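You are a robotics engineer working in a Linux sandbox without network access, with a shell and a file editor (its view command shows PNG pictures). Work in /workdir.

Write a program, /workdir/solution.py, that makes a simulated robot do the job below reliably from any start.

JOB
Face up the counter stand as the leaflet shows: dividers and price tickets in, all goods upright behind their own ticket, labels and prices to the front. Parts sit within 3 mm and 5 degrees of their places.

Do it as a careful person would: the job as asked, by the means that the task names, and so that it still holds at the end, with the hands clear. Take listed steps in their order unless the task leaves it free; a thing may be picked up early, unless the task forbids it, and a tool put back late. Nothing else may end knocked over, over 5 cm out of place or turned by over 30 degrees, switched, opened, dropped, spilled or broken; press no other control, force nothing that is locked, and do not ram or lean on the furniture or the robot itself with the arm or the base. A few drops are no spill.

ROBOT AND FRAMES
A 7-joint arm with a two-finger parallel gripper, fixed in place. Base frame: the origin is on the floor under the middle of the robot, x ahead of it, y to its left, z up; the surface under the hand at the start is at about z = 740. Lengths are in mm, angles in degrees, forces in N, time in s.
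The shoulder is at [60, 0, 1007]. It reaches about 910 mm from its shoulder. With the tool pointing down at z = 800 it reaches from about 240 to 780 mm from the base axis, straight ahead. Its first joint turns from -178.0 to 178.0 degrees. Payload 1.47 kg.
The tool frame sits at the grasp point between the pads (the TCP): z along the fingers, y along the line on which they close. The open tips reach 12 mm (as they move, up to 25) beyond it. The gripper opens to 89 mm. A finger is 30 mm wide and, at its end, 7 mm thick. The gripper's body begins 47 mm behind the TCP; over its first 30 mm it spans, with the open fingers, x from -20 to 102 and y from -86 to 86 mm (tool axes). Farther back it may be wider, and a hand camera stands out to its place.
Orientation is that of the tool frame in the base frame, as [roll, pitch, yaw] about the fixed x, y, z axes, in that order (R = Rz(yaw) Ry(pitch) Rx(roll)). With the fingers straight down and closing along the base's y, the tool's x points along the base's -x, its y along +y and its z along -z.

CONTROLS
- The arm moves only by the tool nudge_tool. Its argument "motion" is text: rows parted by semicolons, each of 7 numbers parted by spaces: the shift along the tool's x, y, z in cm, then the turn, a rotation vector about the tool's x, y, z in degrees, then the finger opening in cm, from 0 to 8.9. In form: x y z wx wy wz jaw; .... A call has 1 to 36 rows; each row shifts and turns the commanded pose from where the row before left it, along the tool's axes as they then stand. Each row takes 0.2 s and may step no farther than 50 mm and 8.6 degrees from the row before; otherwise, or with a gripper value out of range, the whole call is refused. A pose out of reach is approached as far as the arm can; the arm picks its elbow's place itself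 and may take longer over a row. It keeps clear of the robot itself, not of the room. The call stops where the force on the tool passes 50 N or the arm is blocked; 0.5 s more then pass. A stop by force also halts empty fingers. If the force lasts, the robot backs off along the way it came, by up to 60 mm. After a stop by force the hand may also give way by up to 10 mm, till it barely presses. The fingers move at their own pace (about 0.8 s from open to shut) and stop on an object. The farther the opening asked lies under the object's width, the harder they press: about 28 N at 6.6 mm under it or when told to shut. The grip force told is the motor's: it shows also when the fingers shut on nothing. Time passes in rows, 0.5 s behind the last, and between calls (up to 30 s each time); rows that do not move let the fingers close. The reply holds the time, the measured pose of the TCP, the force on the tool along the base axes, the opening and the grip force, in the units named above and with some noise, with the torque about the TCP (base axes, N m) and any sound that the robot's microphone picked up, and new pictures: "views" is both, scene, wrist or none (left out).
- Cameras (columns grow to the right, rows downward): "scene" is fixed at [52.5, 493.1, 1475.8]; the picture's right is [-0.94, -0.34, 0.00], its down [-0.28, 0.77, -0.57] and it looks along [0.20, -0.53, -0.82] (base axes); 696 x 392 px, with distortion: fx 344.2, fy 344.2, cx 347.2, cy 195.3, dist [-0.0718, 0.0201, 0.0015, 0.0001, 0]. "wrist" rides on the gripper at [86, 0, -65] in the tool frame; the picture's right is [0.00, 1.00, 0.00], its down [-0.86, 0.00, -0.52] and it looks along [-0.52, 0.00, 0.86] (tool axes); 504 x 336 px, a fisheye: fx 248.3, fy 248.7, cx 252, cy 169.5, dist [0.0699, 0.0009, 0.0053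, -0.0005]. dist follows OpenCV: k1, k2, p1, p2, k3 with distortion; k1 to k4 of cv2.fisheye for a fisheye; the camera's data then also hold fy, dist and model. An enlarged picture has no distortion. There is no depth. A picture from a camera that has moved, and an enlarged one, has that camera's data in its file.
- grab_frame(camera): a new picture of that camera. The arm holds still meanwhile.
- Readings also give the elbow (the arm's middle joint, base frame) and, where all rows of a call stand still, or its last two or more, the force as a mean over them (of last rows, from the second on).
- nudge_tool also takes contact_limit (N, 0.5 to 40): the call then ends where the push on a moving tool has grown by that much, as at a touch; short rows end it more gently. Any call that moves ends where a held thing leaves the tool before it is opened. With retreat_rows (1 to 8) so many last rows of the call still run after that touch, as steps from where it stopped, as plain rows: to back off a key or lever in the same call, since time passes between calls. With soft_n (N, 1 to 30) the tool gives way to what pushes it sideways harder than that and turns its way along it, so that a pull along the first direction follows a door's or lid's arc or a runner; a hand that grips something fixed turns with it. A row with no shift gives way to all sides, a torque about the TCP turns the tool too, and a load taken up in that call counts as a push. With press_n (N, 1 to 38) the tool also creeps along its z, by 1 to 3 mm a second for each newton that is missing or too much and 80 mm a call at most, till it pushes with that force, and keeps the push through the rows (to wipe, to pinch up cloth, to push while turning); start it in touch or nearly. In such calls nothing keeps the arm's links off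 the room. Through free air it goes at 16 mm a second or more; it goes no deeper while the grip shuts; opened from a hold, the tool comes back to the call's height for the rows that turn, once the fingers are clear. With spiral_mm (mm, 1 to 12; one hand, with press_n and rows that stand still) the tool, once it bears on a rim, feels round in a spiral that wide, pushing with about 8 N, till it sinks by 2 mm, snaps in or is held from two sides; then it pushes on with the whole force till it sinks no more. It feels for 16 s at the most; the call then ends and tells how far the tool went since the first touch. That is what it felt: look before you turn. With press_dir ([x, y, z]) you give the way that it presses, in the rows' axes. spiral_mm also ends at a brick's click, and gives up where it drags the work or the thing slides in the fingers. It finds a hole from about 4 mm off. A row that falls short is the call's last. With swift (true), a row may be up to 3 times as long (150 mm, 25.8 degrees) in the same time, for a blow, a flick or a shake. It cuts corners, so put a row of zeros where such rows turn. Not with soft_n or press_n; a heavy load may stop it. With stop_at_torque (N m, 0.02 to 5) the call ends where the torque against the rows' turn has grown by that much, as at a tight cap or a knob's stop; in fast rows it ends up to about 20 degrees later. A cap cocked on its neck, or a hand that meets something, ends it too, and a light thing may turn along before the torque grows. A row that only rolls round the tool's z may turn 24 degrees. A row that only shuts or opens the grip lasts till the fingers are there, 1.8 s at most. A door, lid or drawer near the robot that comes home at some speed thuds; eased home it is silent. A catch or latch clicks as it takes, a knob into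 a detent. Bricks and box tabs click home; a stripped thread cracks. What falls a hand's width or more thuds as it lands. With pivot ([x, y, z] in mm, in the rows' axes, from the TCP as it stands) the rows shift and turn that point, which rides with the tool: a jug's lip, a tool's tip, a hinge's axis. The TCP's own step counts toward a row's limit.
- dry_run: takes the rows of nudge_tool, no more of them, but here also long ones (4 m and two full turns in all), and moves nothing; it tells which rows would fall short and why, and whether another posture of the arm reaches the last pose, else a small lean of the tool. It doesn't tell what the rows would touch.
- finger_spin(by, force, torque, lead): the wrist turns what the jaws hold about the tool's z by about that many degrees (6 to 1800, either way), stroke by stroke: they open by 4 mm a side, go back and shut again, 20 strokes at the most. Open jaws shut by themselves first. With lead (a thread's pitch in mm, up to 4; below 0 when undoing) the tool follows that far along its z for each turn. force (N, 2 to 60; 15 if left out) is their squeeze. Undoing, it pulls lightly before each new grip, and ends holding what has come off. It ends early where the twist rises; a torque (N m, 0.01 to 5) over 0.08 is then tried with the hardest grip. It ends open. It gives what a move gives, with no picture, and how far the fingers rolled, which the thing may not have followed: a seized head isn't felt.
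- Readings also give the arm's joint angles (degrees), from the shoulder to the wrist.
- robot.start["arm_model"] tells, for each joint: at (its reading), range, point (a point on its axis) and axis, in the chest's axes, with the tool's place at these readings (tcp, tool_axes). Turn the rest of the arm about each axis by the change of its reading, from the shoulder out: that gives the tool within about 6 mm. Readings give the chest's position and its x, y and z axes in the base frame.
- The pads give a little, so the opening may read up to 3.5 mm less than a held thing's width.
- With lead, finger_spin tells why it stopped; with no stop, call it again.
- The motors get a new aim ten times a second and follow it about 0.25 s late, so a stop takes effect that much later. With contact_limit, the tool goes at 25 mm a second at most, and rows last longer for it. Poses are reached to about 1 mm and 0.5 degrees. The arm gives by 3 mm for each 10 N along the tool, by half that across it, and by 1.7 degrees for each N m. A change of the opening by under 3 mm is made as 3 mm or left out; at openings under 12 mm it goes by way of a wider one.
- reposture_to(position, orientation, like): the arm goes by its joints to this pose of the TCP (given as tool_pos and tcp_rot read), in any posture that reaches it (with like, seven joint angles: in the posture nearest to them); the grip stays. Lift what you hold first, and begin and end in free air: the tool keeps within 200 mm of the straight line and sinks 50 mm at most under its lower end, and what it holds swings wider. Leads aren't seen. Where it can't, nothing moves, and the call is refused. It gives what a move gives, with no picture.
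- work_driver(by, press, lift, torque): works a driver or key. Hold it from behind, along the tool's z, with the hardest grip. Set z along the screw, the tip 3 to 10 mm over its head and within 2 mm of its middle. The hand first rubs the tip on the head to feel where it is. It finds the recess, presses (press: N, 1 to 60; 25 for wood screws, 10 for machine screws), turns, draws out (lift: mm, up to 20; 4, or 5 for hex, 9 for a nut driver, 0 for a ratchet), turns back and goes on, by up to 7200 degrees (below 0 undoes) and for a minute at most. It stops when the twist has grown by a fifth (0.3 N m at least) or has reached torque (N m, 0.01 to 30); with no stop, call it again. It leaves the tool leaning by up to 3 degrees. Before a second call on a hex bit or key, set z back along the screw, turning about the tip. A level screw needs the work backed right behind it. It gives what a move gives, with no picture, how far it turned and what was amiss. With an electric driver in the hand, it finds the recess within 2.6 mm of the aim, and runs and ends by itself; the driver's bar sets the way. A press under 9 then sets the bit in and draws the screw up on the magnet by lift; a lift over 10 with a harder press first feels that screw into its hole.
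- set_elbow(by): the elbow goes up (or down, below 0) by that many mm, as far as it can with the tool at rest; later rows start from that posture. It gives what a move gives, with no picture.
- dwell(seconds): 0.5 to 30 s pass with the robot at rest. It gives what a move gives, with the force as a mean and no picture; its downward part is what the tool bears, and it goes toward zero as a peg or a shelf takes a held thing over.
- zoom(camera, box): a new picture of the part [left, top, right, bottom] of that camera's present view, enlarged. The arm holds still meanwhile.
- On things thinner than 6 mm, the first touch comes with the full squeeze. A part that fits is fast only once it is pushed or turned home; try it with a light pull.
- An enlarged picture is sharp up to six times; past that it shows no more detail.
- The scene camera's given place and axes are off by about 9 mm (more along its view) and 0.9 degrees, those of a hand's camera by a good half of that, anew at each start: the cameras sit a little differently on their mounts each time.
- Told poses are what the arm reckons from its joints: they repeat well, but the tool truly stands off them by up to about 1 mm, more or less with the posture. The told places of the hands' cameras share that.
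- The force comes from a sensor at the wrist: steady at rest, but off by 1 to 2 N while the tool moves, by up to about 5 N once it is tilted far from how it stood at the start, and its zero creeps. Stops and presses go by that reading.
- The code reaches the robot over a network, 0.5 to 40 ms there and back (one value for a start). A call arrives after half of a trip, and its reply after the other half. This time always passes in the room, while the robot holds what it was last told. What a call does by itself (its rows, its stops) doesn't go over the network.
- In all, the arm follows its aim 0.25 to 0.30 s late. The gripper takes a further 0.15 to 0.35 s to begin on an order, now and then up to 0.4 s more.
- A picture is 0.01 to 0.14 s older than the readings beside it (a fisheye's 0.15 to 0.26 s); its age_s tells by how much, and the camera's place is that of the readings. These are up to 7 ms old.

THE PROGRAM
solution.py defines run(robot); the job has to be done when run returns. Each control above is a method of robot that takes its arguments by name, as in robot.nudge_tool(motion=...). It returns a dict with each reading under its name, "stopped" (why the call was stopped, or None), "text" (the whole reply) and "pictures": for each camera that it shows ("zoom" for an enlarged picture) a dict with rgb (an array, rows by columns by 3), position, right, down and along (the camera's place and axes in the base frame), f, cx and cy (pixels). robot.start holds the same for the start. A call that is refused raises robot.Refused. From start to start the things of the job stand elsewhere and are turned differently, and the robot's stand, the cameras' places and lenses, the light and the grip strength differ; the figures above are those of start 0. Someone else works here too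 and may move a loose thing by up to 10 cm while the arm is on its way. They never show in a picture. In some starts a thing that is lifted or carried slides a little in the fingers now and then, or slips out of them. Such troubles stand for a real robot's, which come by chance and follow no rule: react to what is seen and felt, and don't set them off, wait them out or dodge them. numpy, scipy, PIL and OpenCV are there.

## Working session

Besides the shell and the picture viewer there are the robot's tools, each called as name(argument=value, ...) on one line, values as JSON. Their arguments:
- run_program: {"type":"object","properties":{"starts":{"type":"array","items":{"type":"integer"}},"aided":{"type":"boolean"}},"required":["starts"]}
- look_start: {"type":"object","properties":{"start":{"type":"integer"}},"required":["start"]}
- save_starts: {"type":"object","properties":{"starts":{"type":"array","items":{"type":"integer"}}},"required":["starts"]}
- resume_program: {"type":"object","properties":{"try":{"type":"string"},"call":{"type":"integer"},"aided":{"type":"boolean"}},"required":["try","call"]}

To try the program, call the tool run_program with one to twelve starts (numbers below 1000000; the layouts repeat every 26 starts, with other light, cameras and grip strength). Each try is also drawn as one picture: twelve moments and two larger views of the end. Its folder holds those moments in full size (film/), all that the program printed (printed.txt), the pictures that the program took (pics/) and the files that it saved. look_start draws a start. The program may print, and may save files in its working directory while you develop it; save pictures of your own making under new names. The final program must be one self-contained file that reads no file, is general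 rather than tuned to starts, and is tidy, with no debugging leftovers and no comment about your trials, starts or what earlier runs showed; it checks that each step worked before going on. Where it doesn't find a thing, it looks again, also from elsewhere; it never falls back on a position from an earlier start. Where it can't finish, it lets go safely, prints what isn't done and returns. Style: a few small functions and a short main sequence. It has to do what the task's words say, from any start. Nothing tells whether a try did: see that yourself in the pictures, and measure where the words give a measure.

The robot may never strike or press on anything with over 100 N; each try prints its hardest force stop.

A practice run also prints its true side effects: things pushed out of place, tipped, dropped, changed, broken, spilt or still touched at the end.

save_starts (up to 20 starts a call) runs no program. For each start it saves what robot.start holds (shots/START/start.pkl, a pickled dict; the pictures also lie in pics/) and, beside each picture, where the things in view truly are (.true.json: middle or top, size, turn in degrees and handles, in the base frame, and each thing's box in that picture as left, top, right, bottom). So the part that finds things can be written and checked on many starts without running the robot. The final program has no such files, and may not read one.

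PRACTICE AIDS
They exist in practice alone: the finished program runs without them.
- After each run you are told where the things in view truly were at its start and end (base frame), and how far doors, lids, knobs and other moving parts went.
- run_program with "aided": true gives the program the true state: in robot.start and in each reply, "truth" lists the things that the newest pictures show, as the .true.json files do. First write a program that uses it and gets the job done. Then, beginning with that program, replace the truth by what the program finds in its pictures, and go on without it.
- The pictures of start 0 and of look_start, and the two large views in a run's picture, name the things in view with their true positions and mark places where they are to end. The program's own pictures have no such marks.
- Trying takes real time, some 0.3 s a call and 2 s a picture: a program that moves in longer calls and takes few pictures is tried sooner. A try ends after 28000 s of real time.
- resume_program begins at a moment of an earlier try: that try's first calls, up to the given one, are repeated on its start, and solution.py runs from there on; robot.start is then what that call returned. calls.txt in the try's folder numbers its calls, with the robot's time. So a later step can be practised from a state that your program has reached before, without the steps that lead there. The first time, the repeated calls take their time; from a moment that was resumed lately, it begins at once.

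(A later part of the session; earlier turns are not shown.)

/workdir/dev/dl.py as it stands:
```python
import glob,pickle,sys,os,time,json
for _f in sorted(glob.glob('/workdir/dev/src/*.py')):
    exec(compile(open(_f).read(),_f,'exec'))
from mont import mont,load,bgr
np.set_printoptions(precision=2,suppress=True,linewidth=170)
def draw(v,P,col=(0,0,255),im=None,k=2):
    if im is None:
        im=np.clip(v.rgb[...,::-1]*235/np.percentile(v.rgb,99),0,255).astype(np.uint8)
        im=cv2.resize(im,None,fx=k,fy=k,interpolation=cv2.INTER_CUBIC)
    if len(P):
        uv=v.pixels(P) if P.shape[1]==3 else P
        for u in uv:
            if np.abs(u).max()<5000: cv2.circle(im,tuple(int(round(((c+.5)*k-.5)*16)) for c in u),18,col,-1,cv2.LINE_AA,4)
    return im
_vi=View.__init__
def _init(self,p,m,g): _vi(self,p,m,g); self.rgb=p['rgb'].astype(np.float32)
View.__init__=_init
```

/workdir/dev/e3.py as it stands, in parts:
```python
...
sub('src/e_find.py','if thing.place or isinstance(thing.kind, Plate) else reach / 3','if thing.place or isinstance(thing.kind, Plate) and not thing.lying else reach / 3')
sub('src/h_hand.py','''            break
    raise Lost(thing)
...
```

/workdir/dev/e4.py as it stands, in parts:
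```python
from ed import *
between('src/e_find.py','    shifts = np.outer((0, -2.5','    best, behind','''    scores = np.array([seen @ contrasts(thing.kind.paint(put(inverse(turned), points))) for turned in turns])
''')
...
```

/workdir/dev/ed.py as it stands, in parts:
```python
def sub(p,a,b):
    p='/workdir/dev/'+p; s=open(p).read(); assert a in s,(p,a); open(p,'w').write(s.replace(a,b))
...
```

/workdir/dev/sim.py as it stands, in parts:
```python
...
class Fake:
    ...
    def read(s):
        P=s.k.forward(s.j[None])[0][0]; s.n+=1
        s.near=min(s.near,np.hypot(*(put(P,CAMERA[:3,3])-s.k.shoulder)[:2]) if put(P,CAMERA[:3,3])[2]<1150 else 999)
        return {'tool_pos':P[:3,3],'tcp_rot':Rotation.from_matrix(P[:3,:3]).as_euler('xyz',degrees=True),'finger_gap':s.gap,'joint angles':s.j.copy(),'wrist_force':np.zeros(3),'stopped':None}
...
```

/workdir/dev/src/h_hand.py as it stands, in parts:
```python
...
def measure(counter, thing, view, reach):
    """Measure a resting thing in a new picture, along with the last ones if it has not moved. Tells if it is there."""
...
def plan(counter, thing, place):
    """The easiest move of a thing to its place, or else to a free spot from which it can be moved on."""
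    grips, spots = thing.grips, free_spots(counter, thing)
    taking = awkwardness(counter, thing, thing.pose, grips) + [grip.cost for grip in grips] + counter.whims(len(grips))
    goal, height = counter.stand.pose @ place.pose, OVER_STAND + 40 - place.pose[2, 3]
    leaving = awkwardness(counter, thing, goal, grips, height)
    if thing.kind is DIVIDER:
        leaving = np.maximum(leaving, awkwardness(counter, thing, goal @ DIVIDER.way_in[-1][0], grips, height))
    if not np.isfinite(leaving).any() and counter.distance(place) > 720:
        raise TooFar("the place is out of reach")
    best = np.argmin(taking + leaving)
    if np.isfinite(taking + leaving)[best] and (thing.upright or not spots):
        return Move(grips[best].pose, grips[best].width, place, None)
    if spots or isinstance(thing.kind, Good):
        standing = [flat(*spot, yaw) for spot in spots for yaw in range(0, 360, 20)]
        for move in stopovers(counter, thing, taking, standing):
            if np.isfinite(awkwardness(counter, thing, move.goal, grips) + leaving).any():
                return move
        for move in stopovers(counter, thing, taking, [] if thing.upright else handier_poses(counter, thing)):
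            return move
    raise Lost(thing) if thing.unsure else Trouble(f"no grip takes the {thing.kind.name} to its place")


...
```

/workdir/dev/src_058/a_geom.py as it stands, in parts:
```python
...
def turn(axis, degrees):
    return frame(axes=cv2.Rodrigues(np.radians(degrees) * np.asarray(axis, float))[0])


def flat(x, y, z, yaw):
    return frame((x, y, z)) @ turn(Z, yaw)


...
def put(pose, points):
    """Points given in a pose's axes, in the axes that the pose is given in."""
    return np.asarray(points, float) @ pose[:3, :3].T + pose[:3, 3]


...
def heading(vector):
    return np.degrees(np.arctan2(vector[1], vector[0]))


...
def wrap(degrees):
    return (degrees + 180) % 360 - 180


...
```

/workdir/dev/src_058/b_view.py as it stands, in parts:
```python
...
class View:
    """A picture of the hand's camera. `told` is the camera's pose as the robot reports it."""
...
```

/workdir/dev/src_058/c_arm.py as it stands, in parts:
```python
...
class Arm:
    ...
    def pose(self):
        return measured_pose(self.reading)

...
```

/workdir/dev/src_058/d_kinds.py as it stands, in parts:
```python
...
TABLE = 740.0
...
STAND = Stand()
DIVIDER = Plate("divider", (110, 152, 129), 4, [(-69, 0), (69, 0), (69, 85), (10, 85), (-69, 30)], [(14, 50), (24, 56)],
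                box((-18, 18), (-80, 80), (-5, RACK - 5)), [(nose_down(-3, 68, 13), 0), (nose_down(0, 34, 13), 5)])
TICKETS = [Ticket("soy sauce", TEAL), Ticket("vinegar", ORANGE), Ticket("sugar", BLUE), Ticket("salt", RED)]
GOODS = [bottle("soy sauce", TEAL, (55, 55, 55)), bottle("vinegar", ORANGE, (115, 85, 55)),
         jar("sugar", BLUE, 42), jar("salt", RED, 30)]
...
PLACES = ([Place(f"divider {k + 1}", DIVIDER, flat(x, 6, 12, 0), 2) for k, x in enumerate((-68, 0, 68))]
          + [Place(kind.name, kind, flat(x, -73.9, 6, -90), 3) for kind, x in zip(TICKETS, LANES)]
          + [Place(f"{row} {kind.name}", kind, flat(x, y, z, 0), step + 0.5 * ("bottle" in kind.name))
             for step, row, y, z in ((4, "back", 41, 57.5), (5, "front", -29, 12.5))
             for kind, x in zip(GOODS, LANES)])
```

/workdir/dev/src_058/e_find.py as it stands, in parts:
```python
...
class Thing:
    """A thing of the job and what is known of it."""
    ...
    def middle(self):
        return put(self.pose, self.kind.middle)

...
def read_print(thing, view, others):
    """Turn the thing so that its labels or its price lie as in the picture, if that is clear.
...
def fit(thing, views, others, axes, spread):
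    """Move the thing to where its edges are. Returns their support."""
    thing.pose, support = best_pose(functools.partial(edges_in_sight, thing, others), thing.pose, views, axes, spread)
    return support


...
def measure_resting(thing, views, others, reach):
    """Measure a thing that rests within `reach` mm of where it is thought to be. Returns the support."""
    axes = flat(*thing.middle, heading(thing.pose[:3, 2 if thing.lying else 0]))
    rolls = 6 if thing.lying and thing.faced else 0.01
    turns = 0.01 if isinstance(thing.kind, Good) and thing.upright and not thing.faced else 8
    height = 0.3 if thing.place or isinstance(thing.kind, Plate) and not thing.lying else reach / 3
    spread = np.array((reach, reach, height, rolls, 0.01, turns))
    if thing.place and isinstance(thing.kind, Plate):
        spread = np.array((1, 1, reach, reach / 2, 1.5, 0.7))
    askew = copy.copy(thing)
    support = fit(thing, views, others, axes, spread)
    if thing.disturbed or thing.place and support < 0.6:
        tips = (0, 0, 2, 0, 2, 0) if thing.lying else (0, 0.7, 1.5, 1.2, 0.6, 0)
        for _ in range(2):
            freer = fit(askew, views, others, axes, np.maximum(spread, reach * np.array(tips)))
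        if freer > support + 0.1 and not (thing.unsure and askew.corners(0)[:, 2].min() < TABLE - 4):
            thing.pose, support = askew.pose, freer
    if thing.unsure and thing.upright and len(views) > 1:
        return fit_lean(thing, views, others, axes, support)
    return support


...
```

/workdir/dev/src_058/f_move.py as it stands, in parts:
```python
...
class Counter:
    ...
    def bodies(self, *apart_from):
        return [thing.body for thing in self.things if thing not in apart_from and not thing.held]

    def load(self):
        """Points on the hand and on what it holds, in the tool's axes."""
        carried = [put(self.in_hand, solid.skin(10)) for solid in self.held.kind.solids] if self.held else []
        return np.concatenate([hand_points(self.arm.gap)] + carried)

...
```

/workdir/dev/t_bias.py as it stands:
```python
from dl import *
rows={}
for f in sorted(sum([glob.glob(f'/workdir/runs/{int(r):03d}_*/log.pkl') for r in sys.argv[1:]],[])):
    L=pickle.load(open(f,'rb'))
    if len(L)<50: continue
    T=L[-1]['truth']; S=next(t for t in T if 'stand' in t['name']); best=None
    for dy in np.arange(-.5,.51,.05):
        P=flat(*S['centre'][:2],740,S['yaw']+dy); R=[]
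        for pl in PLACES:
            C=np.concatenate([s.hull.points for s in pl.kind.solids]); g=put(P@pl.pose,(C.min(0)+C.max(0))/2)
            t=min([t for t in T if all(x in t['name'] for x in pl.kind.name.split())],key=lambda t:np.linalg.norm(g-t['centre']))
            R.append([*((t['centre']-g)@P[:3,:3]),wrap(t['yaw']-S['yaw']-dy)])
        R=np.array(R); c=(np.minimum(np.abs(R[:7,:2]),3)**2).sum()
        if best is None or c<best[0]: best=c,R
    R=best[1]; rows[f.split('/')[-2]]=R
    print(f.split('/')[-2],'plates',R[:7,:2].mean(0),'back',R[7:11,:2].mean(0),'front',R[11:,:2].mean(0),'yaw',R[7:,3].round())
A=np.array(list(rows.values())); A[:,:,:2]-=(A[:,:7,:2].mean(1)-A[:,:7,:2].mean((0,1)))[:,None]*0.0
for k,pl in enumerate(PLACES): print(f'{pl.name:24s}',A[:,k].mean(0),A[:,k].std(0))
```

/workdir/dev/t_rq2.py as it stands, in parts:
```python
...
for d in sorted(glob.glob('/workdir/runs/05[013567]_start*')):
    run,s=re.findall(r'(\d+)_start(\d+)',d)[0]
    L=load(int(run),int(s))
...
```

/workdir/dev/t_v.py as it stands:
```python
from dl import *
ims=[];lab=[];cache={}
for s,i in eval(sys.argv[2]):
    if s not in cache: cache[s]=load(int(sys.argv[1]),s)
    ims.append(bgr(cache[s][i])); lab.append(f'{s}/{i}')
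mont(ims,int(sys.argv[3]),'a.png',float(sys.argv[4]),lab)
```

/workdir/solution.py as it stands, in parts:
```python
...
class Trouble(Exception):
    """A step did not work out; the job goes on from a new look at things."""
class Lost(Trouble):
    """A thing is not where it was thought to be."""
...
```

```bash
cd /workdir; grep -n -B12 -A42 -m1 'soy sauce bottle met' runs/058_start276/log.txt | cut -c1-200 | sed 's/  */ /g; s/the force on the tool.*//'
```

```text
251- 1015 #671 p142 SITS back soy sauce bottle False [-0.4 2.1 3.1 1.3 0.1 -5.1]
252- 1015 #671 p142 PLAN back soy sauce bottle direct lean 11 side 105 tipz 120
253- 1026 #677 p143 measure soy sauce bottle True 0.49 0.57 0.60 faced err [ 0.9 -0.3 12.4] yaw 4.6 tilt 0.6/0
254- 1031 #679 p143 lower 0.0 off [0. 0. 0.] [0.2 0.2 0.2] F [-0.3 -0.3 0.5] 
255- 1033 #681 p144 held 0.57 gap 30.0 slid [-0.2 0.1 0.1 0. 0. 1. ] err [ 0.7 -0.2 12.4] yaw 3.5 tilt 0.7/0
256- 1037 #684 p145 held 0.60 gap 30.0 slid [-0.2 -0.1 -0.8 0.1 0.7 3. ] err [ 0. -0.2 12.8] yaw 1.5 tilt 1.5/0
257- 1039 #686 p146 held 0.64 gap 30.0 slid [-0.1 0.2 -1. 0.2 0.8 3.4] err [-0.2 -0.1 13.3] yaw 1.1 tilt 0.1/2
258- 1039 #686 p146 stand 0.74 err [-0.6 1.2 -0. ] yaw -0.5 tilt 0.0/0
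259- 1044 #688 p146 lower 0.0 off [ 0.1 -0.5 -0.2] [-0.1 0. -0. ] F [-0.3 -0.4 -2.8] 
260- 1044 #689 p147 held 0.60 gap 30.0 slid [-0. 0.6 -1.9 0.1 0.6 2.7] err [ 0.3 0.4 14. ] yaw 1.2 tilt 0.4/2
261- 1044 #689 p147 stand 0.65 err [-0.4 1.3 -0. ] yaw -0.5 tilt 0.0/0
262- 1046 #690 p147 lower 17.3 off [ 4.2 0.3 -16.8] [-0.2 0.3 -0.2] F [-0.7 -0.7 -1.3] stopped in row 6: 
263: 1046 #690 p147 !! leave the soy sauce bottle met something on its way in 
264- 1051 #694 p148 held 0.65 gap 30.0 slid [ 0.2 0.5 -1.3 0.2 0.6 3.2] err [ 0.3 -0.2 14. ] yaw 1.3 tilt 0.2/2
265- 1051 #694 p148 stand 0.77 err [-0.4 1.1 -0. ] yaw -0.5 tilt 0.0/0
266- 1057 #696 p148 lower 0.0 off [ 0.2 -0.1 0.2] [ 0.3 0.1 -0. ] F [-0.5 -0.4 -2.8] 
267- 1057 #697 p149 held 0.61 gap 30.0 slid [ 0.4 0.5 -2.3 0.1 0.5 1.4] err [ 0.7 -0.1 14.7] yaw 2.3 tilt 0.2/1
268- 1057 #697 p149 stand 0.67 err [-0.4 1.1 -0. ] yaw -0.5 tilt 0.0/0
269- 1059 #698 p149 lower 17.4 off [ 2.8 0.5 -17.2] [-0.1 0.5 0.1] F [-0.2 -0.2 -1.5] stopped in row 5: 
270- 1059 #698 p149 !! leave the soy sauce bottle met something on its way in 
271- 1064 #702 p150 held 0.60 gap 30.0 slid [ 0.3 0.3 -2. 0.1 0.8 3.1] err [ 0. -0.2 14.7] yaw 0.9 tilt 0.4/1
272- 1064 #702 p150 stand 0.76 err [-0.7 1.2 -0. ] yaw -0.5 tilt 0.0/0
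273- 1070 #704 p150 lower 0.0 off [ 0.1 -0.2 -0.5] [ 0.3 -0.2 -0.1] F [-0.3 -0.4 -2.5] 
274- 1070 #705 p151 held 0.58 gap 30.0 slid [ 0.3 0.4 -1.6 -0.1 0.8 1.4] err [ 0.7 -0.2 13.9] yaw 3.3 tilt 0.3/1
275- 1070 #705 p151 stand 0.71 err [-0.3 1.2 -0. ] yaw -0.5 tilt 0.0/0
276- 1072 #706 p151 lower 16.9 off [ 4. -0.4 -16.5] [-0.2 0.4 0.1] F [-0.6 -0.7 -1.5] stopped in row 5: 
277- 1072 #706 p151 !! leave the soy sauce bottle met something on its way in 
278- 1077 #710 p152 held 0.58 gap 30.0 slid [ 0.2 0.2 -1.7 0.1 1. 3.1] err [-0.3 0.5 14.1] yaw 0.7 tilt 0.3/1
279- 1077 #710 p152 stand 0.74 err [-0.6 1.3 -0. ] yaw -0.5 tilt 0.0/0
280- 1082 #712 p152 lower 0.0 off [-0.4 0.3 0.1] [ 0.2 0. -0. ] F [-0.3 -0.2 -2.6] 
281- 1082 #713 p153 held 0.63 gap 30.0 slid [ 0.1 0.3 -3. -0. 1.2 2.6] err [ 0.4 0.5 16. ] yaw 1.1 tilt 0.2/1
282- 1082 #713 p153 stand 0.68 err [-0.3 1. -0. ] yaw -0.5 tilt 0.0/0
283- 1084 #714 p153 lower 18.7 off [ 3.4 0.3 -18.4] [-0.4 0.3 -0.2] F [-0.2 -0.2 -1.7] stopped in row 5: 
284- 1084 #714 p153 !! leave the soy sauce bottle met something on its way in 
285- 1088 #717 p154 held 0.62 gap 30.0 slid [ 0. 0.1 -2.4 0. 1.5 3. ] err [-0. 0.6 14.7] yaw 1.3 tilt 0.7/1
286- 1092 #718 p154 lower 18.0 off [ 3.7 1.1 -17.6] [0.3 0.3 0.3] F [-0.6 -0.4 -1.7] stopped in row 19: 
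287- 1096 #720 p154 PUT_BACK None
288- 1102 #724 p155 stand 0.81 err [-0.8 0.7 -0. ] yaw -0.5 tilt 0.0/0
289- 1102 #725 p156 measure soy sauce bottle True 0.84 0.89 0.90 err [-0.6 -0.2 -0.1] yaw 1.5 tilt 0.0/0
290- 1102 #725 p156 measure soy sauce bottle True 0.92 0.92 0.91 faced err [-0.6 0.1 -0.2] yaw 0.5 tilt 0.0/0
291- 1102 #725 p156 SITS back soy sauce bottle True [ 0.4 -0.8 -0. 0. 0. -1. ]
292- 1110 #730 p157 measure vinegar bottle True 0.75 err [-2. -0.1 -0.3] yaw 120.0 tilt 0.0/0
293- 1117 #736 p158 measure vinegar bottle True 0.74 0.71 err [-1.5 -0. -0.9] yaw 120.0 tilt 0.0/0
294- 1117 #736 p158 measure vinegar bottle True 0.89 0.81 faced err [-1.5 -0.2 -0.8] yaw -0.0 tilt 0.0/0
295- 1117 #736 p158 PLAN back vinegar bottle direct lean 11 side 150 tipz 120
296- 1130 #744 p159 measure vinegar bottle True 0.81 0.77 faced err [-1.3 -0.1 -0.8] yaw -0.8 tilt 0.0/0
297- 1135 #746 p159 lower 0.0 off [ 0.3 -0.4 -0. ] [ 0. 0.1 -0.2] F [-0.3 -0.2 0.3] 
298- 1138 #748 p160 held 0.84 gap 29.6 slid [-0.6 -0. 0.2 -0.1 -0.4 -2.1] err [-0. 0.3 -0.7] yaw 1.4 tilt 0.6/0
299- 1141 #751 p161 held 0.86 gap 29.6 slid [-0.2 0.2 -0. -0.3 -0.5 -2.3] err [-0.2 -0.1 -0.1] yaw 1.6 tilt 0.8/0
300- 1152 #757 p162 held 0.87 gap 29.6 slid [-0. 0.8 0. -0.2 -0.5 -2.4] err [ 0.4 0.7 -0.5] yaw 1.4 tilt 0.2/1
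301- 1152 #757 p162 stand 0.76 err [-0.6 1. -0. ] yaw -0.5 tilt 0.0/0
302- 1157 #759 p162 lower 0.0 off [-0.1 -0.5 0.1] [-0. -0.1 -0.2] F [-0.4 -0.2 -2.8] 
303- 1157 #760 p163 held 0.85 gap 29.6 slid [ 0.1 0.8 0.1 -0.3 -0.6 -2.3] err [ 0.6 1.4 -0.3] yaw 1.5 tilt 0.3/0
304- 1157 #760 p163 stand 0.59 err [-0.2 1. -0. ] yaw -0.6 tilt 0.0/0
305- 1161 #762 p163 lower 0.0 off [ 0.9 -0.2 -2. ] [-0.2 -0.1 0.3] F [-0.8 -0.2 1.8] 
```

```bash
cd /workdir; sed -n 205,253p runs/058_start276/log.txt | cut -c1-200 | sed 's/  */ /g; s/the force on the tool.*//'; cd dev; python t_v.py 58 "[(276,i) for i in (128,135,142,143,156)]" 3 0.8
```

```text
 871 #578 p121 measure soy sauce bottle True 0.75 err [ 0.1 -1.6 0.4] yaw -125.0 tilt 0.0/0
 871 #578 p121 measure soy sauce bottle True 0.86 faced err [ 0.1 -0.8 0. ] yaw 1.5 tilt 0.0/0
 871 #578 p121 PLAN back soy sauce bottle direct lean 11 side 120 tipz 120
 881 #584 p122 measure soy sauce bottle True 0.75 0.80 faced err [ 0.3 -0.3 -1. ] yaw 0.1 tilt 0.0/0
 886 #586 p122 lower 0.0 off [-0.5 -0.2 -0.4] [0.1 0.4 0.1] F [-0.4 -0.2 0.2] 
 889 #588 p123 held 0.85 gap 29.6 slid [-0.5 0.8 0.1 0.8 -0.2 -0.2] err [ 0.8 -0.1 -0.9] yaw 0.4 tilt 0.3/0
 892 #591 p124 held 0.89 gap 29.6 slid [-0.5 0.9 0.2 0.8 -0.2 0.2] err [ 1. -0.1 -1. ] yaw -0.1 tilt 0.5/0
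 903 #597 p125 held 0.71 gap 29.6 slid [-0.3 0.8 0.3 0.9 0.4 -0.5] err [ 0.1 1.2 -1.4] yaw 0.2 tilt 0.5/0
 903 #597 p125 stand 0.72 err [-0.4 1.3 -0. ] yaw -0.3 tilt 0.0/0
 908 #599 p125 lower 0.0 off [ 0.6 -0.7 -0.1] [ 0.1 0. -0. ] F [-0.3 -0.6 -2.8] 
 908 #600 p126 held 0.62 gap 29.6 slid [-0.3 0.6 0.9 0.7 0.1 -2.1] err [ 0.1 1.3 -1.6] yaw 2.3 tilt 0.5/1
 908 #600 p126 stand 0.77 err [-0.5 1.3 -0. ] yaw -0.5 tilt 0.0/0
 912 #602 p126 lower 0.0 off [ 0.4 -0. -1.1] [-0.1 0.3 0.1] F [-0.6 -0.2 -0.7] 
 924 #611 p127 stand 0.75 err [-0.7 0.6 -0. ] yaw -0.5 tilt 0.0/0
 924 #612 p128 measure soy sauce bottle True 0.54 0.76 0.72 err [-0.4 -4.6 2.5] yaw 2.5 tilt 1.9/0
 924 #612 p128 measure soy sauce bottle True 0.70 faced err [-0.4 -2.6 2.4] yaw 1.1 tilt 1.9/0
 924 #612 p128 SITS back soy sauce bottle False [-0.3 -0.1 2.6 2. -0.1 -1.4]
 924 #612 p128 PLAN back soy sauce bottle direct lean 11 side 105 tipz 120
 934 #618 p129 measure soy sauce bottle True 0.48 0.70 0.71 0.60 faced err [-0.3 -2.5 2.3] yaw -0.7 tilt 1.9/0
 940 #620 p129 lower 0.0 off [ 0.3 -0.4 -0.1] [-0. 0. 0.1] F [-0.1 -0.4 0.4] 
 942 #622 p130 held 0.40 gap 29.6 slid [-0.4 0.9 0.5 -0. -0.5 0.7] err [ 1.8 -2.5 2.2] yaw -1.4 tilt 1.6/1
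 946 #625 p131 held 0.54 gap 29.6 slid [-2.3 -0. 8.1 -0.3 0.6 2.1] err [ 0.5 -1.5 -5.3] yaw -2.8 tilt 2.5/1
 948 #627 p132 held 0.61 gap 29.6 slid [-2. 0. 8. 0.6 0.6 -2.7] err [ 0.5 -1.6 -4.9] yaw 1.2 tilt 0.1/2
 948 #627 p132 stand 0.74 err [-0.8 1.1 -0. ] yaw -0.5 tilt 0.0/0
 953 #629 p132 lower 0.0 off [-0.2 -0.3 0.2] [ 0.1 -0.3 -0.1] F [-0.4 -0.4 -2.6] 
 953 #630 p133 held 0.46 gap 29.6 slid [-1.7 0.6 7.4 0.5 0.4 -4.2] err [ 1.4 -1.9 -4.9] yaw 3.1 tilt 0.6/3
 953 #630 p133 stand 0.69 err [-0.1 1. -0. ] yaw -0.5 tilt 0.0/0
 957 #632 p133 lower 0.0 off [ 0.7 -0.6 -0.4] [0.2 0.4 0.2] F [-0.3 -0.5 -2.9] 
 969 #640 p134 stand 0.77 err [-1.1 0.5 -0. ] yaw -0.5 tilt 0.0/0
 969 #641 p135 measure soy sauce bottle True 0.52 0.81 0.80 err [-0.8 -5.3 2.9] yaw 3.5 tilt 1.9/0
 969 #641 p135 measure soy sauce bottle True 0.70 faced err [-1. -2.8 2.8] yaw 1.1 tilt 1.9/0
 969 #641 p135 SITS back soy sauce bottle False [-1.8 -0.2 3.1 1.9 -0.1 -2.4]
 969 #641 p135 PLAN back soy sauce bottle direct lean 11 side 105 tipz 120
 979 #647 p136 measure soy sauce bottle True 0.46 0.71 0.73 0.60 faced err [-0.9 -2.5 2.7] yaw -0.5 tilt 1.9/0
 984 #649 p136 lower 0.0 off [-0. -0. -0.1] [-0. -0. -0.] F [-0.2 -0.6 0.4] 
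 987 #651 p137 held 0.41 gap 29.6 slid [-0.3 -0.4 0.3 -0.4 -0.3 0.2] err [ 0.7 -2.7 2.6] yaw -0.8 tilt 1.8/0
 991 #654 p138 held 0.58 gap 29.6 slid [-2.3 -0. 8.1 0.6 0.7 -3.3] err [ 0.9 -1.8 -5.8] yaw 2.9 tilt 2.6/1
 992 #656 p139 held 0.59 gap 29.6 slid [-2.3 0.5 8.2 0.7 1.1 -3.7] err [ 0.4 -2. -5.3] yaw 2.9 tilt 0.2/3
 992 #656 p139 stand 0.79 err [-0.8 1. -0. ] yaw -0.6 tilt 0.0/0
 998 #658 p139 lower 0.0 off [-0.1 0.4 0.4] [0.1 0.2 0.2] F [-0.2 -0.5 -2.6] 
 998 #659 p140 held 0.49 gap 29.6 slid [-2. 0.6 8.1 1.3 -0.7 -5.9] err [ 0.8 -3.8 -5.6] yaw 5.5 tilt 1.7/3
 998 #659 p140 stand 0.72 err [-0.3 1.1 -0. ] yaw -0.5 tilt 0.0/0
 1002 #661 p140 lower 0.0 off [-0.3 -0.1 0.5] [-0.1 0.3 0.1] F [-0.4 -0.3 -2.7] 
 1015 #670 p141 stand 0.76 err [-0.8 0.5 -0. ] yaw -0.5 tilt 0.0/0
 1015 #671 p142 measure soy sauce bottle True 0.57 0.76 0.84 err [-0.5 -6.6 2.9] yaw 5.5 tilt 1.3/0
 1015 #671 p142 measure soy sauce bottle True 0.75 faced err [-0.7 -3.3 2.9] yaw 0.3 tilt 1.3/0
 1015 #671 p142 SITS back soy sauce bottle False [-0.4 2.1 3.1 1.3 0.1 -5.1]
 1015 #671 p142 PLAN back soy sauce bottle direct lean 11 side 105 tipz 120
 1026 #677 p143 measure soy sauce bottle True 0.49 0.57 0.60 faced err [ 0.9 -0.3 12.4] yaw 4.6 tilt 0.6/0
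```

View /workdir/dev/a.png

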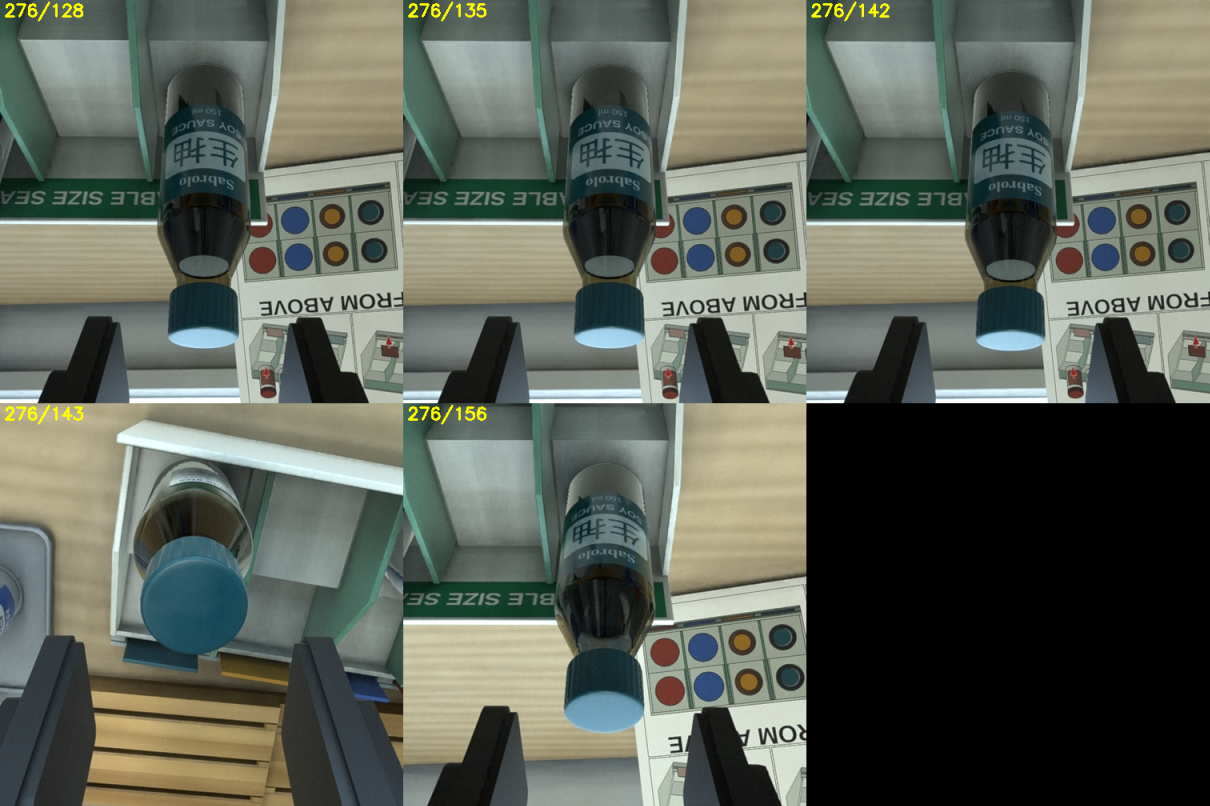

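```bash
cd /workdir/dev; export OMP_NUM_THREADS=1 OPENBLAS_NUM_THREADS=1; cat > t_pl.py <<'E'
from dl import *
import re
KN={k.name:k for k in [STAND,DIVIDER]+TICKETS+GOODS}
class C(Counter):
    def __init__(s,things): s.things=things; s.stand=things[0]
def centre(th):
    P=np.concatenate([s.hull.points for s in th.kind.solids]); return put(th.pose,(P.min(0)+P.max(0))/2)
rows=[]
for d in sorted(glob.glob('/workdir/runs/05[018]_start*')):
    run,s=re.findall(r'(\d+)_start(\d+)',d)[0]
    if run+s in ('058272',): continue
    txt=open(d+'/log.txt').read()
    idx=[int(x) for x in re.findall(r' p(\d+) +measure \w[\w ]+(?:jar|bottle) \w+ 0\.[0-5]\d 0\.\d\d 0\.\d\d',txt)]
    if not idx: continue
    L=load(int(run),int(s))
    for i in sorted(set(idx)):
        p=L[i]; cs=[c for c in p.get('calls',[]) if c['name']=='measure' and c['args'][2]==8]
        if not cs: continue
        c=cs[0]; k=c['args'][0][1]; x=c['things'][k]
        if x[4] is None or not isinstance(KN[x[0]],Good): continue
        things=[]
        for y in c['things']:
            t=Thing(KN[y[0]],y[1]); t.faced=y[2]; t.place=PLACES[y[4]] if y[4] is not None else None; things.append(t)
        th=things[k]; cn=C(things); v=View(p,L[0]['mount'],round(p['gap']))
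        ok=measure(cn,th,v,8)
        if ok: read_print(th,v,cn.bodies(th)); ok=th.faced and measure(cn,th,v,2)
        t=min([t for t in p['truth'] if all(w in t['name'] for w in x[0].split())],key=lambda t:np.linalg.norm(centre(th)-t['centre']))
        print(run,s,i,x[0],ok,(centre(th)-t['centre'])@turn(Z,t['yaw'])[:3,:3],'yaw %.1f tilt %.1f/%s'%(wrap(heading(th.pose[:3,0])-t['yaw']),np.degrees(np.arccos(min(1,th.pose[2,2]))),t['tilt']),flush=True)
E
(timeout 500 python t_pl.py > o1.txt &) ; timeout 500 python t_bias.py 50 51 58 | tail -16; sleep 5; cat o1.txt
```

```text
058_start281 plates [-0.85 -0.04] back [-0.7   0.02] front [-0.43  0.54] yaw [-4.  2.  0.  0. -0. -0. -2. -0.]
divider 1                [-0.2  -0.29 -0.5   0.01] [0.38 0.57 0.   0.37]
divider 2                [-0.13 -0.39 -0.5   0.11] [0.6  0.62 0.   0.48]
divider 3                [-0.08 -0.33 -0.5   0.14] [0.6  0.52 0.   0.43]
soy sauce ticket         [ 5.16 -1.17 -0.8   1.98] [27.08  6.8   4.31 12.25]
vinegar ticket           [-3.88 -4.14 -0.03 -1.49] [19.99 24.72  0.18  8.61]
sugar ticket             [-0.22  0.32  0.   -0.09] [0.54 0.44 0.   0.54]
salt ticket              [-2.44  1.82 -0.4   1.84] [12.13  8.17  2.15  9.34]
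back soy sauce bottle    [ 0.    0.48 -0.1  -0.36] [0.84 0.71 0.   1.13]
back vinegar bottle      [ 0.07  0.44 -0.1   0.24] [0.88 0.73 0.   1.15]
back sugar jar           [-0.2   0.07 -0.15 -0.02] [0.68 0.72 0.   0.96]
back salt jar            [-0.23  0.21 -0.15  0.58] [0.76 0.7  0.   0.89]
front soy sauce bottle   [ 0.11  0.34 -0.1  -0.42] [0.64 0.97 0.   1.04]
front vinegar bottle     [-0.07  0.46 -0.1   0.24] [0.67 0.9  0.   1.15]
front sugar jar          [-0.07  0.18 -0.05 -0.12] [0.72 0.85 0.54 1.33]
front salt jar           [-0.02  0.34 -0.15 -0.42] [0.61 0.74 0.   0.86]
058 276 128 soy sauce bottle True [-0.43 -2.64  2.4 ] yaw 1.1 tilt 1.9/0
058 276 135 soy sauce bottle True [-0.97 -2.78  2.85] yaw 1.1 tilt 1.9/0
058 276 142 soy sauce bottle True [-0.74 -3.3   2.93] yaw 0.3 tilt 1.3/0
058 279 146 soy sauce bottle False [0.59 0.03 0.73] yaw 0.4 tilt 0.0/0
058 281 107 soy sauce bottle True [-0.81 -1.65  3.07] yaw -0.1 tilt 2.0/0
```

```bash
cd /workdir/dev; export OMP_NUM_THREADS=1 OPENBLAS_NUM_THREADS=1; python - <<'E'
from ed import *
sub('src/e_find.py','''    askew = copy.copy(thing)
    support = fit(thing, views, others, axes, spread)
''','''    askew = copy.copy(thing)
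    if thing.place and isinstance(thing.kind, Good) and thing.pose[2, 2] < 0.9999:
        thing.pose = flat(*thing.middle[:2], TABLE + thing.place.pose[2, 3], heading(thing.pose[:3, 0]))
    support = fit(thing, views, others, axes, spread)
''')
sub('t_pl.py','''        ok=measure(cn,th,v,8)
''','''        sup=[]; bp=best_pose
        def best_pose(*a): r=bp(*a); sup.append(round(float(r[1]),2)); return r
        fit.__globals__['best_pose']=best_pose
        ok=measure(cn,th,v,8)
''')
sub('t_pl.py','''        print(run,s,i,''','''        fit.__globals__['best_pose']=best_pose=bp
        print(sup,run,s,i,''')
E
timeout 500 python t_pl.py
```

```text
[0.54, 0.76, 0.72, 0.88] 058 276 128 soy sauce bottle True [-0.47 -0.62  0.19] yaw 0.3 tilt 0.0/0
[0.52, 0.81, 0.8, 0.86] 058 276 135 soy sauce bottle True [-1.1  -0.34  0.21] yaw 0.2 tilt 0.0/0
[0.57, 0.76, 0.84, 0.31, 0.82, 0.85] 058 276 142 soy sauce bottle True [-1.01 -0.61  0.46] yaw 0.1 tilt 1.0/0
[0.48, 0.55, 0.58] 058 279 146 soy sauce bottle False [0.59 0.03 0.73] yaw 0.4 tilt 0.0/0
[0.58, 0.92, 0.9, 0.9] 058 281 107 soy sauce bottle True [-0.8   1.51  0.24] yaw -0.2 tilt 0.0/0
```

```bash
cd /workdir/dev; python - <<'E'
from ed import *
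sub('src/h_hand.py','''    raise Lost(thing) if thing.unsure else Trouble(f"no grip takes the {thing.kind.name} to its place")
''','''    if thing.unsure and counter.setbacks < 5:
        raise Lost(thing)
    raise Trouble(f"no grip takes the {thing.kind.name} to its place")
''')
sub('src/e_find.py','''    """Measure a thing that rests within `reach` mm of where it is thought to be. Returns the support."""
''','''    """Measure a thing that rests within `reach` mm of where it is thought to be. Returns the support.

    It is taken to rest level, unless it fits the pictures clearly better when it is let tip."""
''')
E
cd /workdir; python - <<'E'
import glob,re,ast
parts=[open(f).read().rstrip('\n') for f in sorted(glob.glob('dev/src/*.py'))]
src='\n\n\n'.join(parts)+'\n'
open('solution.py','w').write(src)
tree=ast.parse(src)
names={}
for n in ast.walk(tree):
    if isinstance(n,(ast.FunctionDef,ast.ClassDef)): names.setdefault(n.name,n)
for n in tree.body:
    if isinstance(n,ast.Assign):
        for t in ast.walk(n.targets[0]):
            if isinstance(t,ast.Name): names.setdefault(t.id,n)
print('unused',[k for k in names if len(re.findall(r'\b'+k+r'\b',src))<2])
for a in set(re.findall(r'self\.(\w+)',src)):
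    if len(re.findall(r'\.'+a+r'\b',src))<2 and 'def '+a not in src: print('attr once',a)
print('imports',[(m,len(re.findall(r'\b'+m+r'\.',src))) for m in 'collections contextlib copy dataclasses functools itertools cv2 ndimage optimize spatial Rotation'.split()])
L=sorted(((n.end_lineno-n.lineno+1,n.name) for n in ast.walk(tree) if isinstance(n,ast.FunctionDef)),reverse=True); print(len(L),L[:10])
print(len(src.split('\n')),max(map(len,src.split('\n'))), re.findall(r'open\(|pickle|truth|import os',src))
E
grep -n '#' solution.py | grep -v -- '-----' ; grep -n -B3 -A2 -- '# ------' solution.py | head -60
```

```text
unused []
attr once thing
attr once margin
imports [('collections', 2), ('contextlib', 5), ('copy', 3), ('dataclasses', 1), ('functools', 7), ('itertools', 10), ('cv2', 11), ('ndimage', 5), ('optimize', 1), ('spatial', 3), ('Rotation', 6)]
175 [(28, 'read_print'), (27, 'solve'), (27, 'leave'), (27, 'calibrate'), (25, 'fill'), (24, 'take'), (24, 'measure_resting'), (24, 'guesses'), (24, 'draw_stand_in'), (24, 'align')]
1807 120 []
237:# An edge point is a row of 12 numbers: its place, the edge's direction, a direction across the edge,
238:# and how the colour changes that way (zeros where any change will do).
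361:MAST = (-100, 180)  # The robot's own camera mast stands behind its shoulder.
579:# Each stands on its origin with z up. Goods and the stand have their front toward -y; plates are thin along x.
580:# A way in is a list of poses, relative to the place, each with how far short of it a touch may end the move.
583:RACK = 21  # The racks hide the plates up to this height.
788:# What goes where on the stand, ranked by the leaflet's steps. In each row the low jars go in before the bottles.
800:FOUND = 0.06  # The least merit of a find.
801:SEEN = 0.5  # The least share of a thing's edges that a picture has to bear out.
1084:CLUTTER = 150.0  # Things that are no part of the job are taken to be no higher than this above the counter.
1410:SLACK = 12  # The fingers open so much wider than what they take or leave.
1411:OVER_STAND = 120  # A thing is kept above this height till the stand has been seen below it.
1530:    deeper = 2.5 * (thing.lying and isinstance(thing.kind, Ticket))  # The tips feel for what a flat ticket lies on.
15-from scipy import ndimage, optimize, spatial
16-from scipy.spatial.transform import Rotation
17-
18:# ---------------------------------------------------------------- geometry
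19-
20-X, Y, Z = np.eye(3)
--
164-    return least.min(-1)
165-
166-
167:# ---------------------------------------------------------------- pictures
168-
169-CAMERA = frame((86.2, -0.2, -64.4), np.c_[Y, unit((-0.8558, 0, -0.5173)), unit((-0.5173, 0, 0.8558))])
--
233-    return out
234-
235-
236:# ---------------------------------------------------------------- fitting models to edges
237-# An edge point is a row of 12 numbers: its place, the edge's direction, a direction across the edge,
238-# and how the colour changes that way (zeros where any change will do).
--
355-    return state, (found @ bearing / bearing.sum(0)).min()
356-
357-
358:# ---------------------------------------------------------------- the arm
359-
360-OPEN = 89.0
--
575-        return View(self.call("zoom", camera="wrist", box=corners)["pictures"]["zoom"], self.mount, self.gap)
576-
577-
578:# ---------------------------------------------------------------- the things of the job
579-# Each stands on its origin with z up. Goods and the stand have their front toward -y; plates are thin along x.
580-# A way in is a list of poses, relative to the place, each with how far short of it a touch may end the move.
--
795-             for kind, x in zip(GOODS, LANES)])
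796-
797-
798:# ---------------------------------------------------------------- finding and measuring
799-
800-FOUND = 0.06  # The least merit of a find.
--
1079-    return sorted(found, key=lambda pair: -pair[0])
1080-
1081-
1082:# ---------------------------------------------------------------- moving among the things
1083-
1084-CLUTTER = 150.0  # Things that are no part of the job are taken to be no higher than this above the counter.
--
1221-        self.travel(poses[best[cost[best].argmin()]])
1222-
1223-
1224:# ---------------------------------------------------------------- the first look round
1225-
1226-def white_of(views):
--
1323-    return counter.things
1324-
1325-
1326:# ---------------------------------------------------------------- close looks
```

```bash
cd /workdir && wc -l solution.py && python3 -c "import ast;ast.parse(open('solution.py').read());print('ok')" && cp solution.py dev/solution_final_059.py && sed -n 1,200p solution.py
```

```text
1806 solution.py
ok
"""Faces up a counter stand as its leaflet shows: dividers, price tickets, the back row, then the front row.

All things are found and measured with the hand's camera, by laying models of them on the edges in its pictures.
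Poses are 4 x 4 matrices in the base frame, in millimetres; angles are in degrees. The main sequence is `run`.
"""
import collections
import contextlib
import copy
import dataclasses
import functools
import itertools

import cv2
import numpy as np
from scipy import ndimage, optimize, spatial
from scipy.spatial.transform import Rotation

# ---------------------------------------------------------------- geometry

X, Y, Z = np.eye(3)
inverse = np.linalg.inv


def unit(v):
    v = np.asarray(v, float)
    return v / np.maximum(np.linalg.norm(v, axis=-1, keepdims=True), 1e-9)


def frame(origin=(0, 0, 0), axes=None):
    pose = np.eye(4)
    pose[:3, 3] = origin
    if axes is not None:
        pose[:3, :3] = axes
    return pose


def turn(axis, degrees):
    return frame(axes=cv2.Rodrigues(np.radians(degrees) * np.asarray(axis, float))[0])


def flat(x, y, z, yaw):
    return frame((x, y, z)) @ turn(Z, yaw)


def small(step):
    """The pose for a shift (mm) and a rotation vector (degrees)."""
    return frame(step[:3], cv2.Rodrigues(np.radians(step[3:6]))[0])


def step_between(a, b):
    """The shift and rotation vector, in the axes of pose a, that lead to pose b."""
    change = inverse(a) @ b
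    return np.r_[change[:3, 3], Rotation.from_matrix(change[:3, :3]).as_rotvec(degrees=True)]


def apart(a, b):
    """Distance (mm) and angle (degrees) between two poses."""
    step = step_between(a, b)
    return np.linalg.norm(step[:3]), np.linalg.norm(step[3:])


def put(pose, points):
    """Points given in a pose's axes, in the axes that the pose is given in."""
    return np.asarray(points, float) @ pose[:3, :3].T + pose[:3, 3]


def put_each(poses, points):
    return points @ poses[:, :3, :3].transpose(0, 2, 1) + poses[:, None, :3, 3]


def heading(vector):
    return np.degrees(np.arctan2(vector[1], vector[0]))


def toward(degrees):
    angle = np.radians(degrees)
    return np.stack([np.cos(angle), np.sin(angle), 0 * angle], -1)


def wrap(degrees):
    return (degrees + 180) % 360 - 180


def grid(*axes):
    return np.stack(np.meshgrid(*axes, indexing="ij"), -1).reshape(-1, len(axes)).astype(float)


def row_of_points(a, b, *extras):
    """Rows for points from a to b: the place, the direction from a to b, and the extras."""
    a, b = np.asarray(a, float), np.asarray(b, float)
    length = np.linalg.norm(b - a)
    count = int(np.clip(length ** 0.7, 1 if length < 2.7 else 5, 24))
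    points = a + np.outer((np.arange(count) + 0.75) / (count + 0.5), b - a)
    return np.c_[points, np.tile(np.concatenate([unit(b - a), *extras]), (count, 1))]


class Solid:
    """A convex body, given by its corners."""

    def __init__(self, corners):
        hull = spatial.ConvexHull(np.asarray(corners, float))
        self.triangles = hull.points[hull.simplices]
        self.planes = np.unique(hull.equations.round(5), axis=0)
        self.hull = hull

    def rims(self):
        """Rows for points along the edges: place, direction, and the normals of the two faces that meet."""
        rows, normals = [], self.hull.equations[:, :3]
        for face, (corners, neighbours) in enumerate(zip(self.triangles, self.hull.neighbors)):
            for k, other in enumerate(neighbours):
                if other > face and normals[face] @ normals[other] < 0.9999:
                    rows.append(row_of_points(corners[k - 1], corners[k - 2], normals[face], normals[other]))
        return np.concatenate(rows)

    @functools.cache
    def skin(self, spacing):
        """Points spread over the surface."""
        points = []
        for corners in self.triangles:
            steps = int(np.ptp(corners, axis=0).max() / spacing * 1.5) + 1
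            mix = grid(range(steps + 1), range(steps + 1)) / steps
            points.append(np.c_[mix, 1 - mix.sum(1)][mix.sum(1) < 1.001] @ corners)
        points = np.concatenate([self.triangles.reshape(-1, 3)] + points)
        return points[np.unique((points / spacing).round(), axis=0, return_index=True)[1]]

    def depth(self, points):
        """How far the points lie outside of the body (below zero: inside)."""
        return (points @ self.planes[:, :3].T + self.planes[:, 3]).max(-1)

    def hides(self, points, eye, grow):
        """Whether the body, grown by a margin, stands between each point and the eye."""
        start = points @ self.planes[:, :3].T + self.planes[:, 3] - grow
        end = self.planes[:, :3] @ eye + self.planes[:, 3] - grow
        cross = start / np.where(np.abs(start - end) < 1e-9, 1e-9, start - end)
        enter = np.where((start > 0) & (end <= 0), cross, 0).max(1)
        leave = np.where((start <= 0) & (end > 0), cross, 1).min(1)
        return (enter < leave) & ~((start > 0) & (end > 0)).any(1)


def box(xs, ys, zs):
    return Solid(grid(xs, ys, zs))


def slab(xs, outline):
    """A prism along x with an outline of (y, z) corners."""
    return Solid([(x, y, z) for x in xs for y, z in outline])


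def lathe(outline, step=20):
    """A convex body of revolution about z with an outline of (radius, z) corners."""
    return Solid([r * way + z * Z for r, z in outline for way in toward(np.arange(0, 360, step))])


def clearance(points, bodies):
    """For each set of points, its least distance (up to 40 mm) from the (pose, solids) bodies."""
    least = np.full(points.shape[:-1], 40.0)
    for pose, solids in bodies:
        local = put(inverse(pose), points)
        corners = np.concatenate([solid.triangles.reshape(-1, 3) for solid in solids])
        near = ((local > corners.min(0) - 40) & (local < corners.max(0) + 40)).all(-1)
        for solid in solids if near.any() else ():
            least[near] = np.minimum(least[near], solid.depth(local[near]))
    return least.min(-1)


# ---------------------------------------------------------------- pictures

CAMERA = frame((86.2, -0.2, -64.4), np.c_[Y, unit((-0.8558, 0, -0.5173)), unit((-0.5173, 0, 0.8558))])


class View:
    """A picture of the hand's camera. `told` is the camera's pose as the robot reports it."""

    def __init__(self, picture, mount, gap):
        rgb = picture["rgb"].astype(np.float32)
        self.log = np.log(cv2.GaussianBlur(rgb, (0, 0), 0.7) + 0.06 * rgb.mean() + 1)
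        self.size = np.array(rgb.shape[1::-1])
        self.f = np.array([picture["f"], picture.get("fy", picture["f"])])
        self.centre = np.array([picture["cx"], picture["cy"]])
        self.dist = picture.get("dist")
        axes = Rotation.from_matrix(np.c_[picture["right"], picture["down"], picture["along"]])
        self.told = frame(picture["position"], axes.as_matrix())
        self.tool = self.told @ inverse(CAMERA)
        self.camera = self.told @ mount
        self.gap = gap

    @property
    def eye(self):
        return self.camera[:3, 3]

    def standing_out(self):
        """For each pixel, from 0 to 1, how much it differs from its wider surroundings."""
        around = cv2.medianBlur(np.clip(self.log * 45, 0, 255).astype(np.uint8), 2 * int(min(self.f[0] / 7, 120)) + 1)
        return np.clip(np.linalg.norm(self.log - around / 45, axis=2) / 0.25, 0, 1)

    def pixels(self, points, camera=None):
        local = put(inverse(self.camera if camera is None else camera), points)
        if self.dist is None:
```

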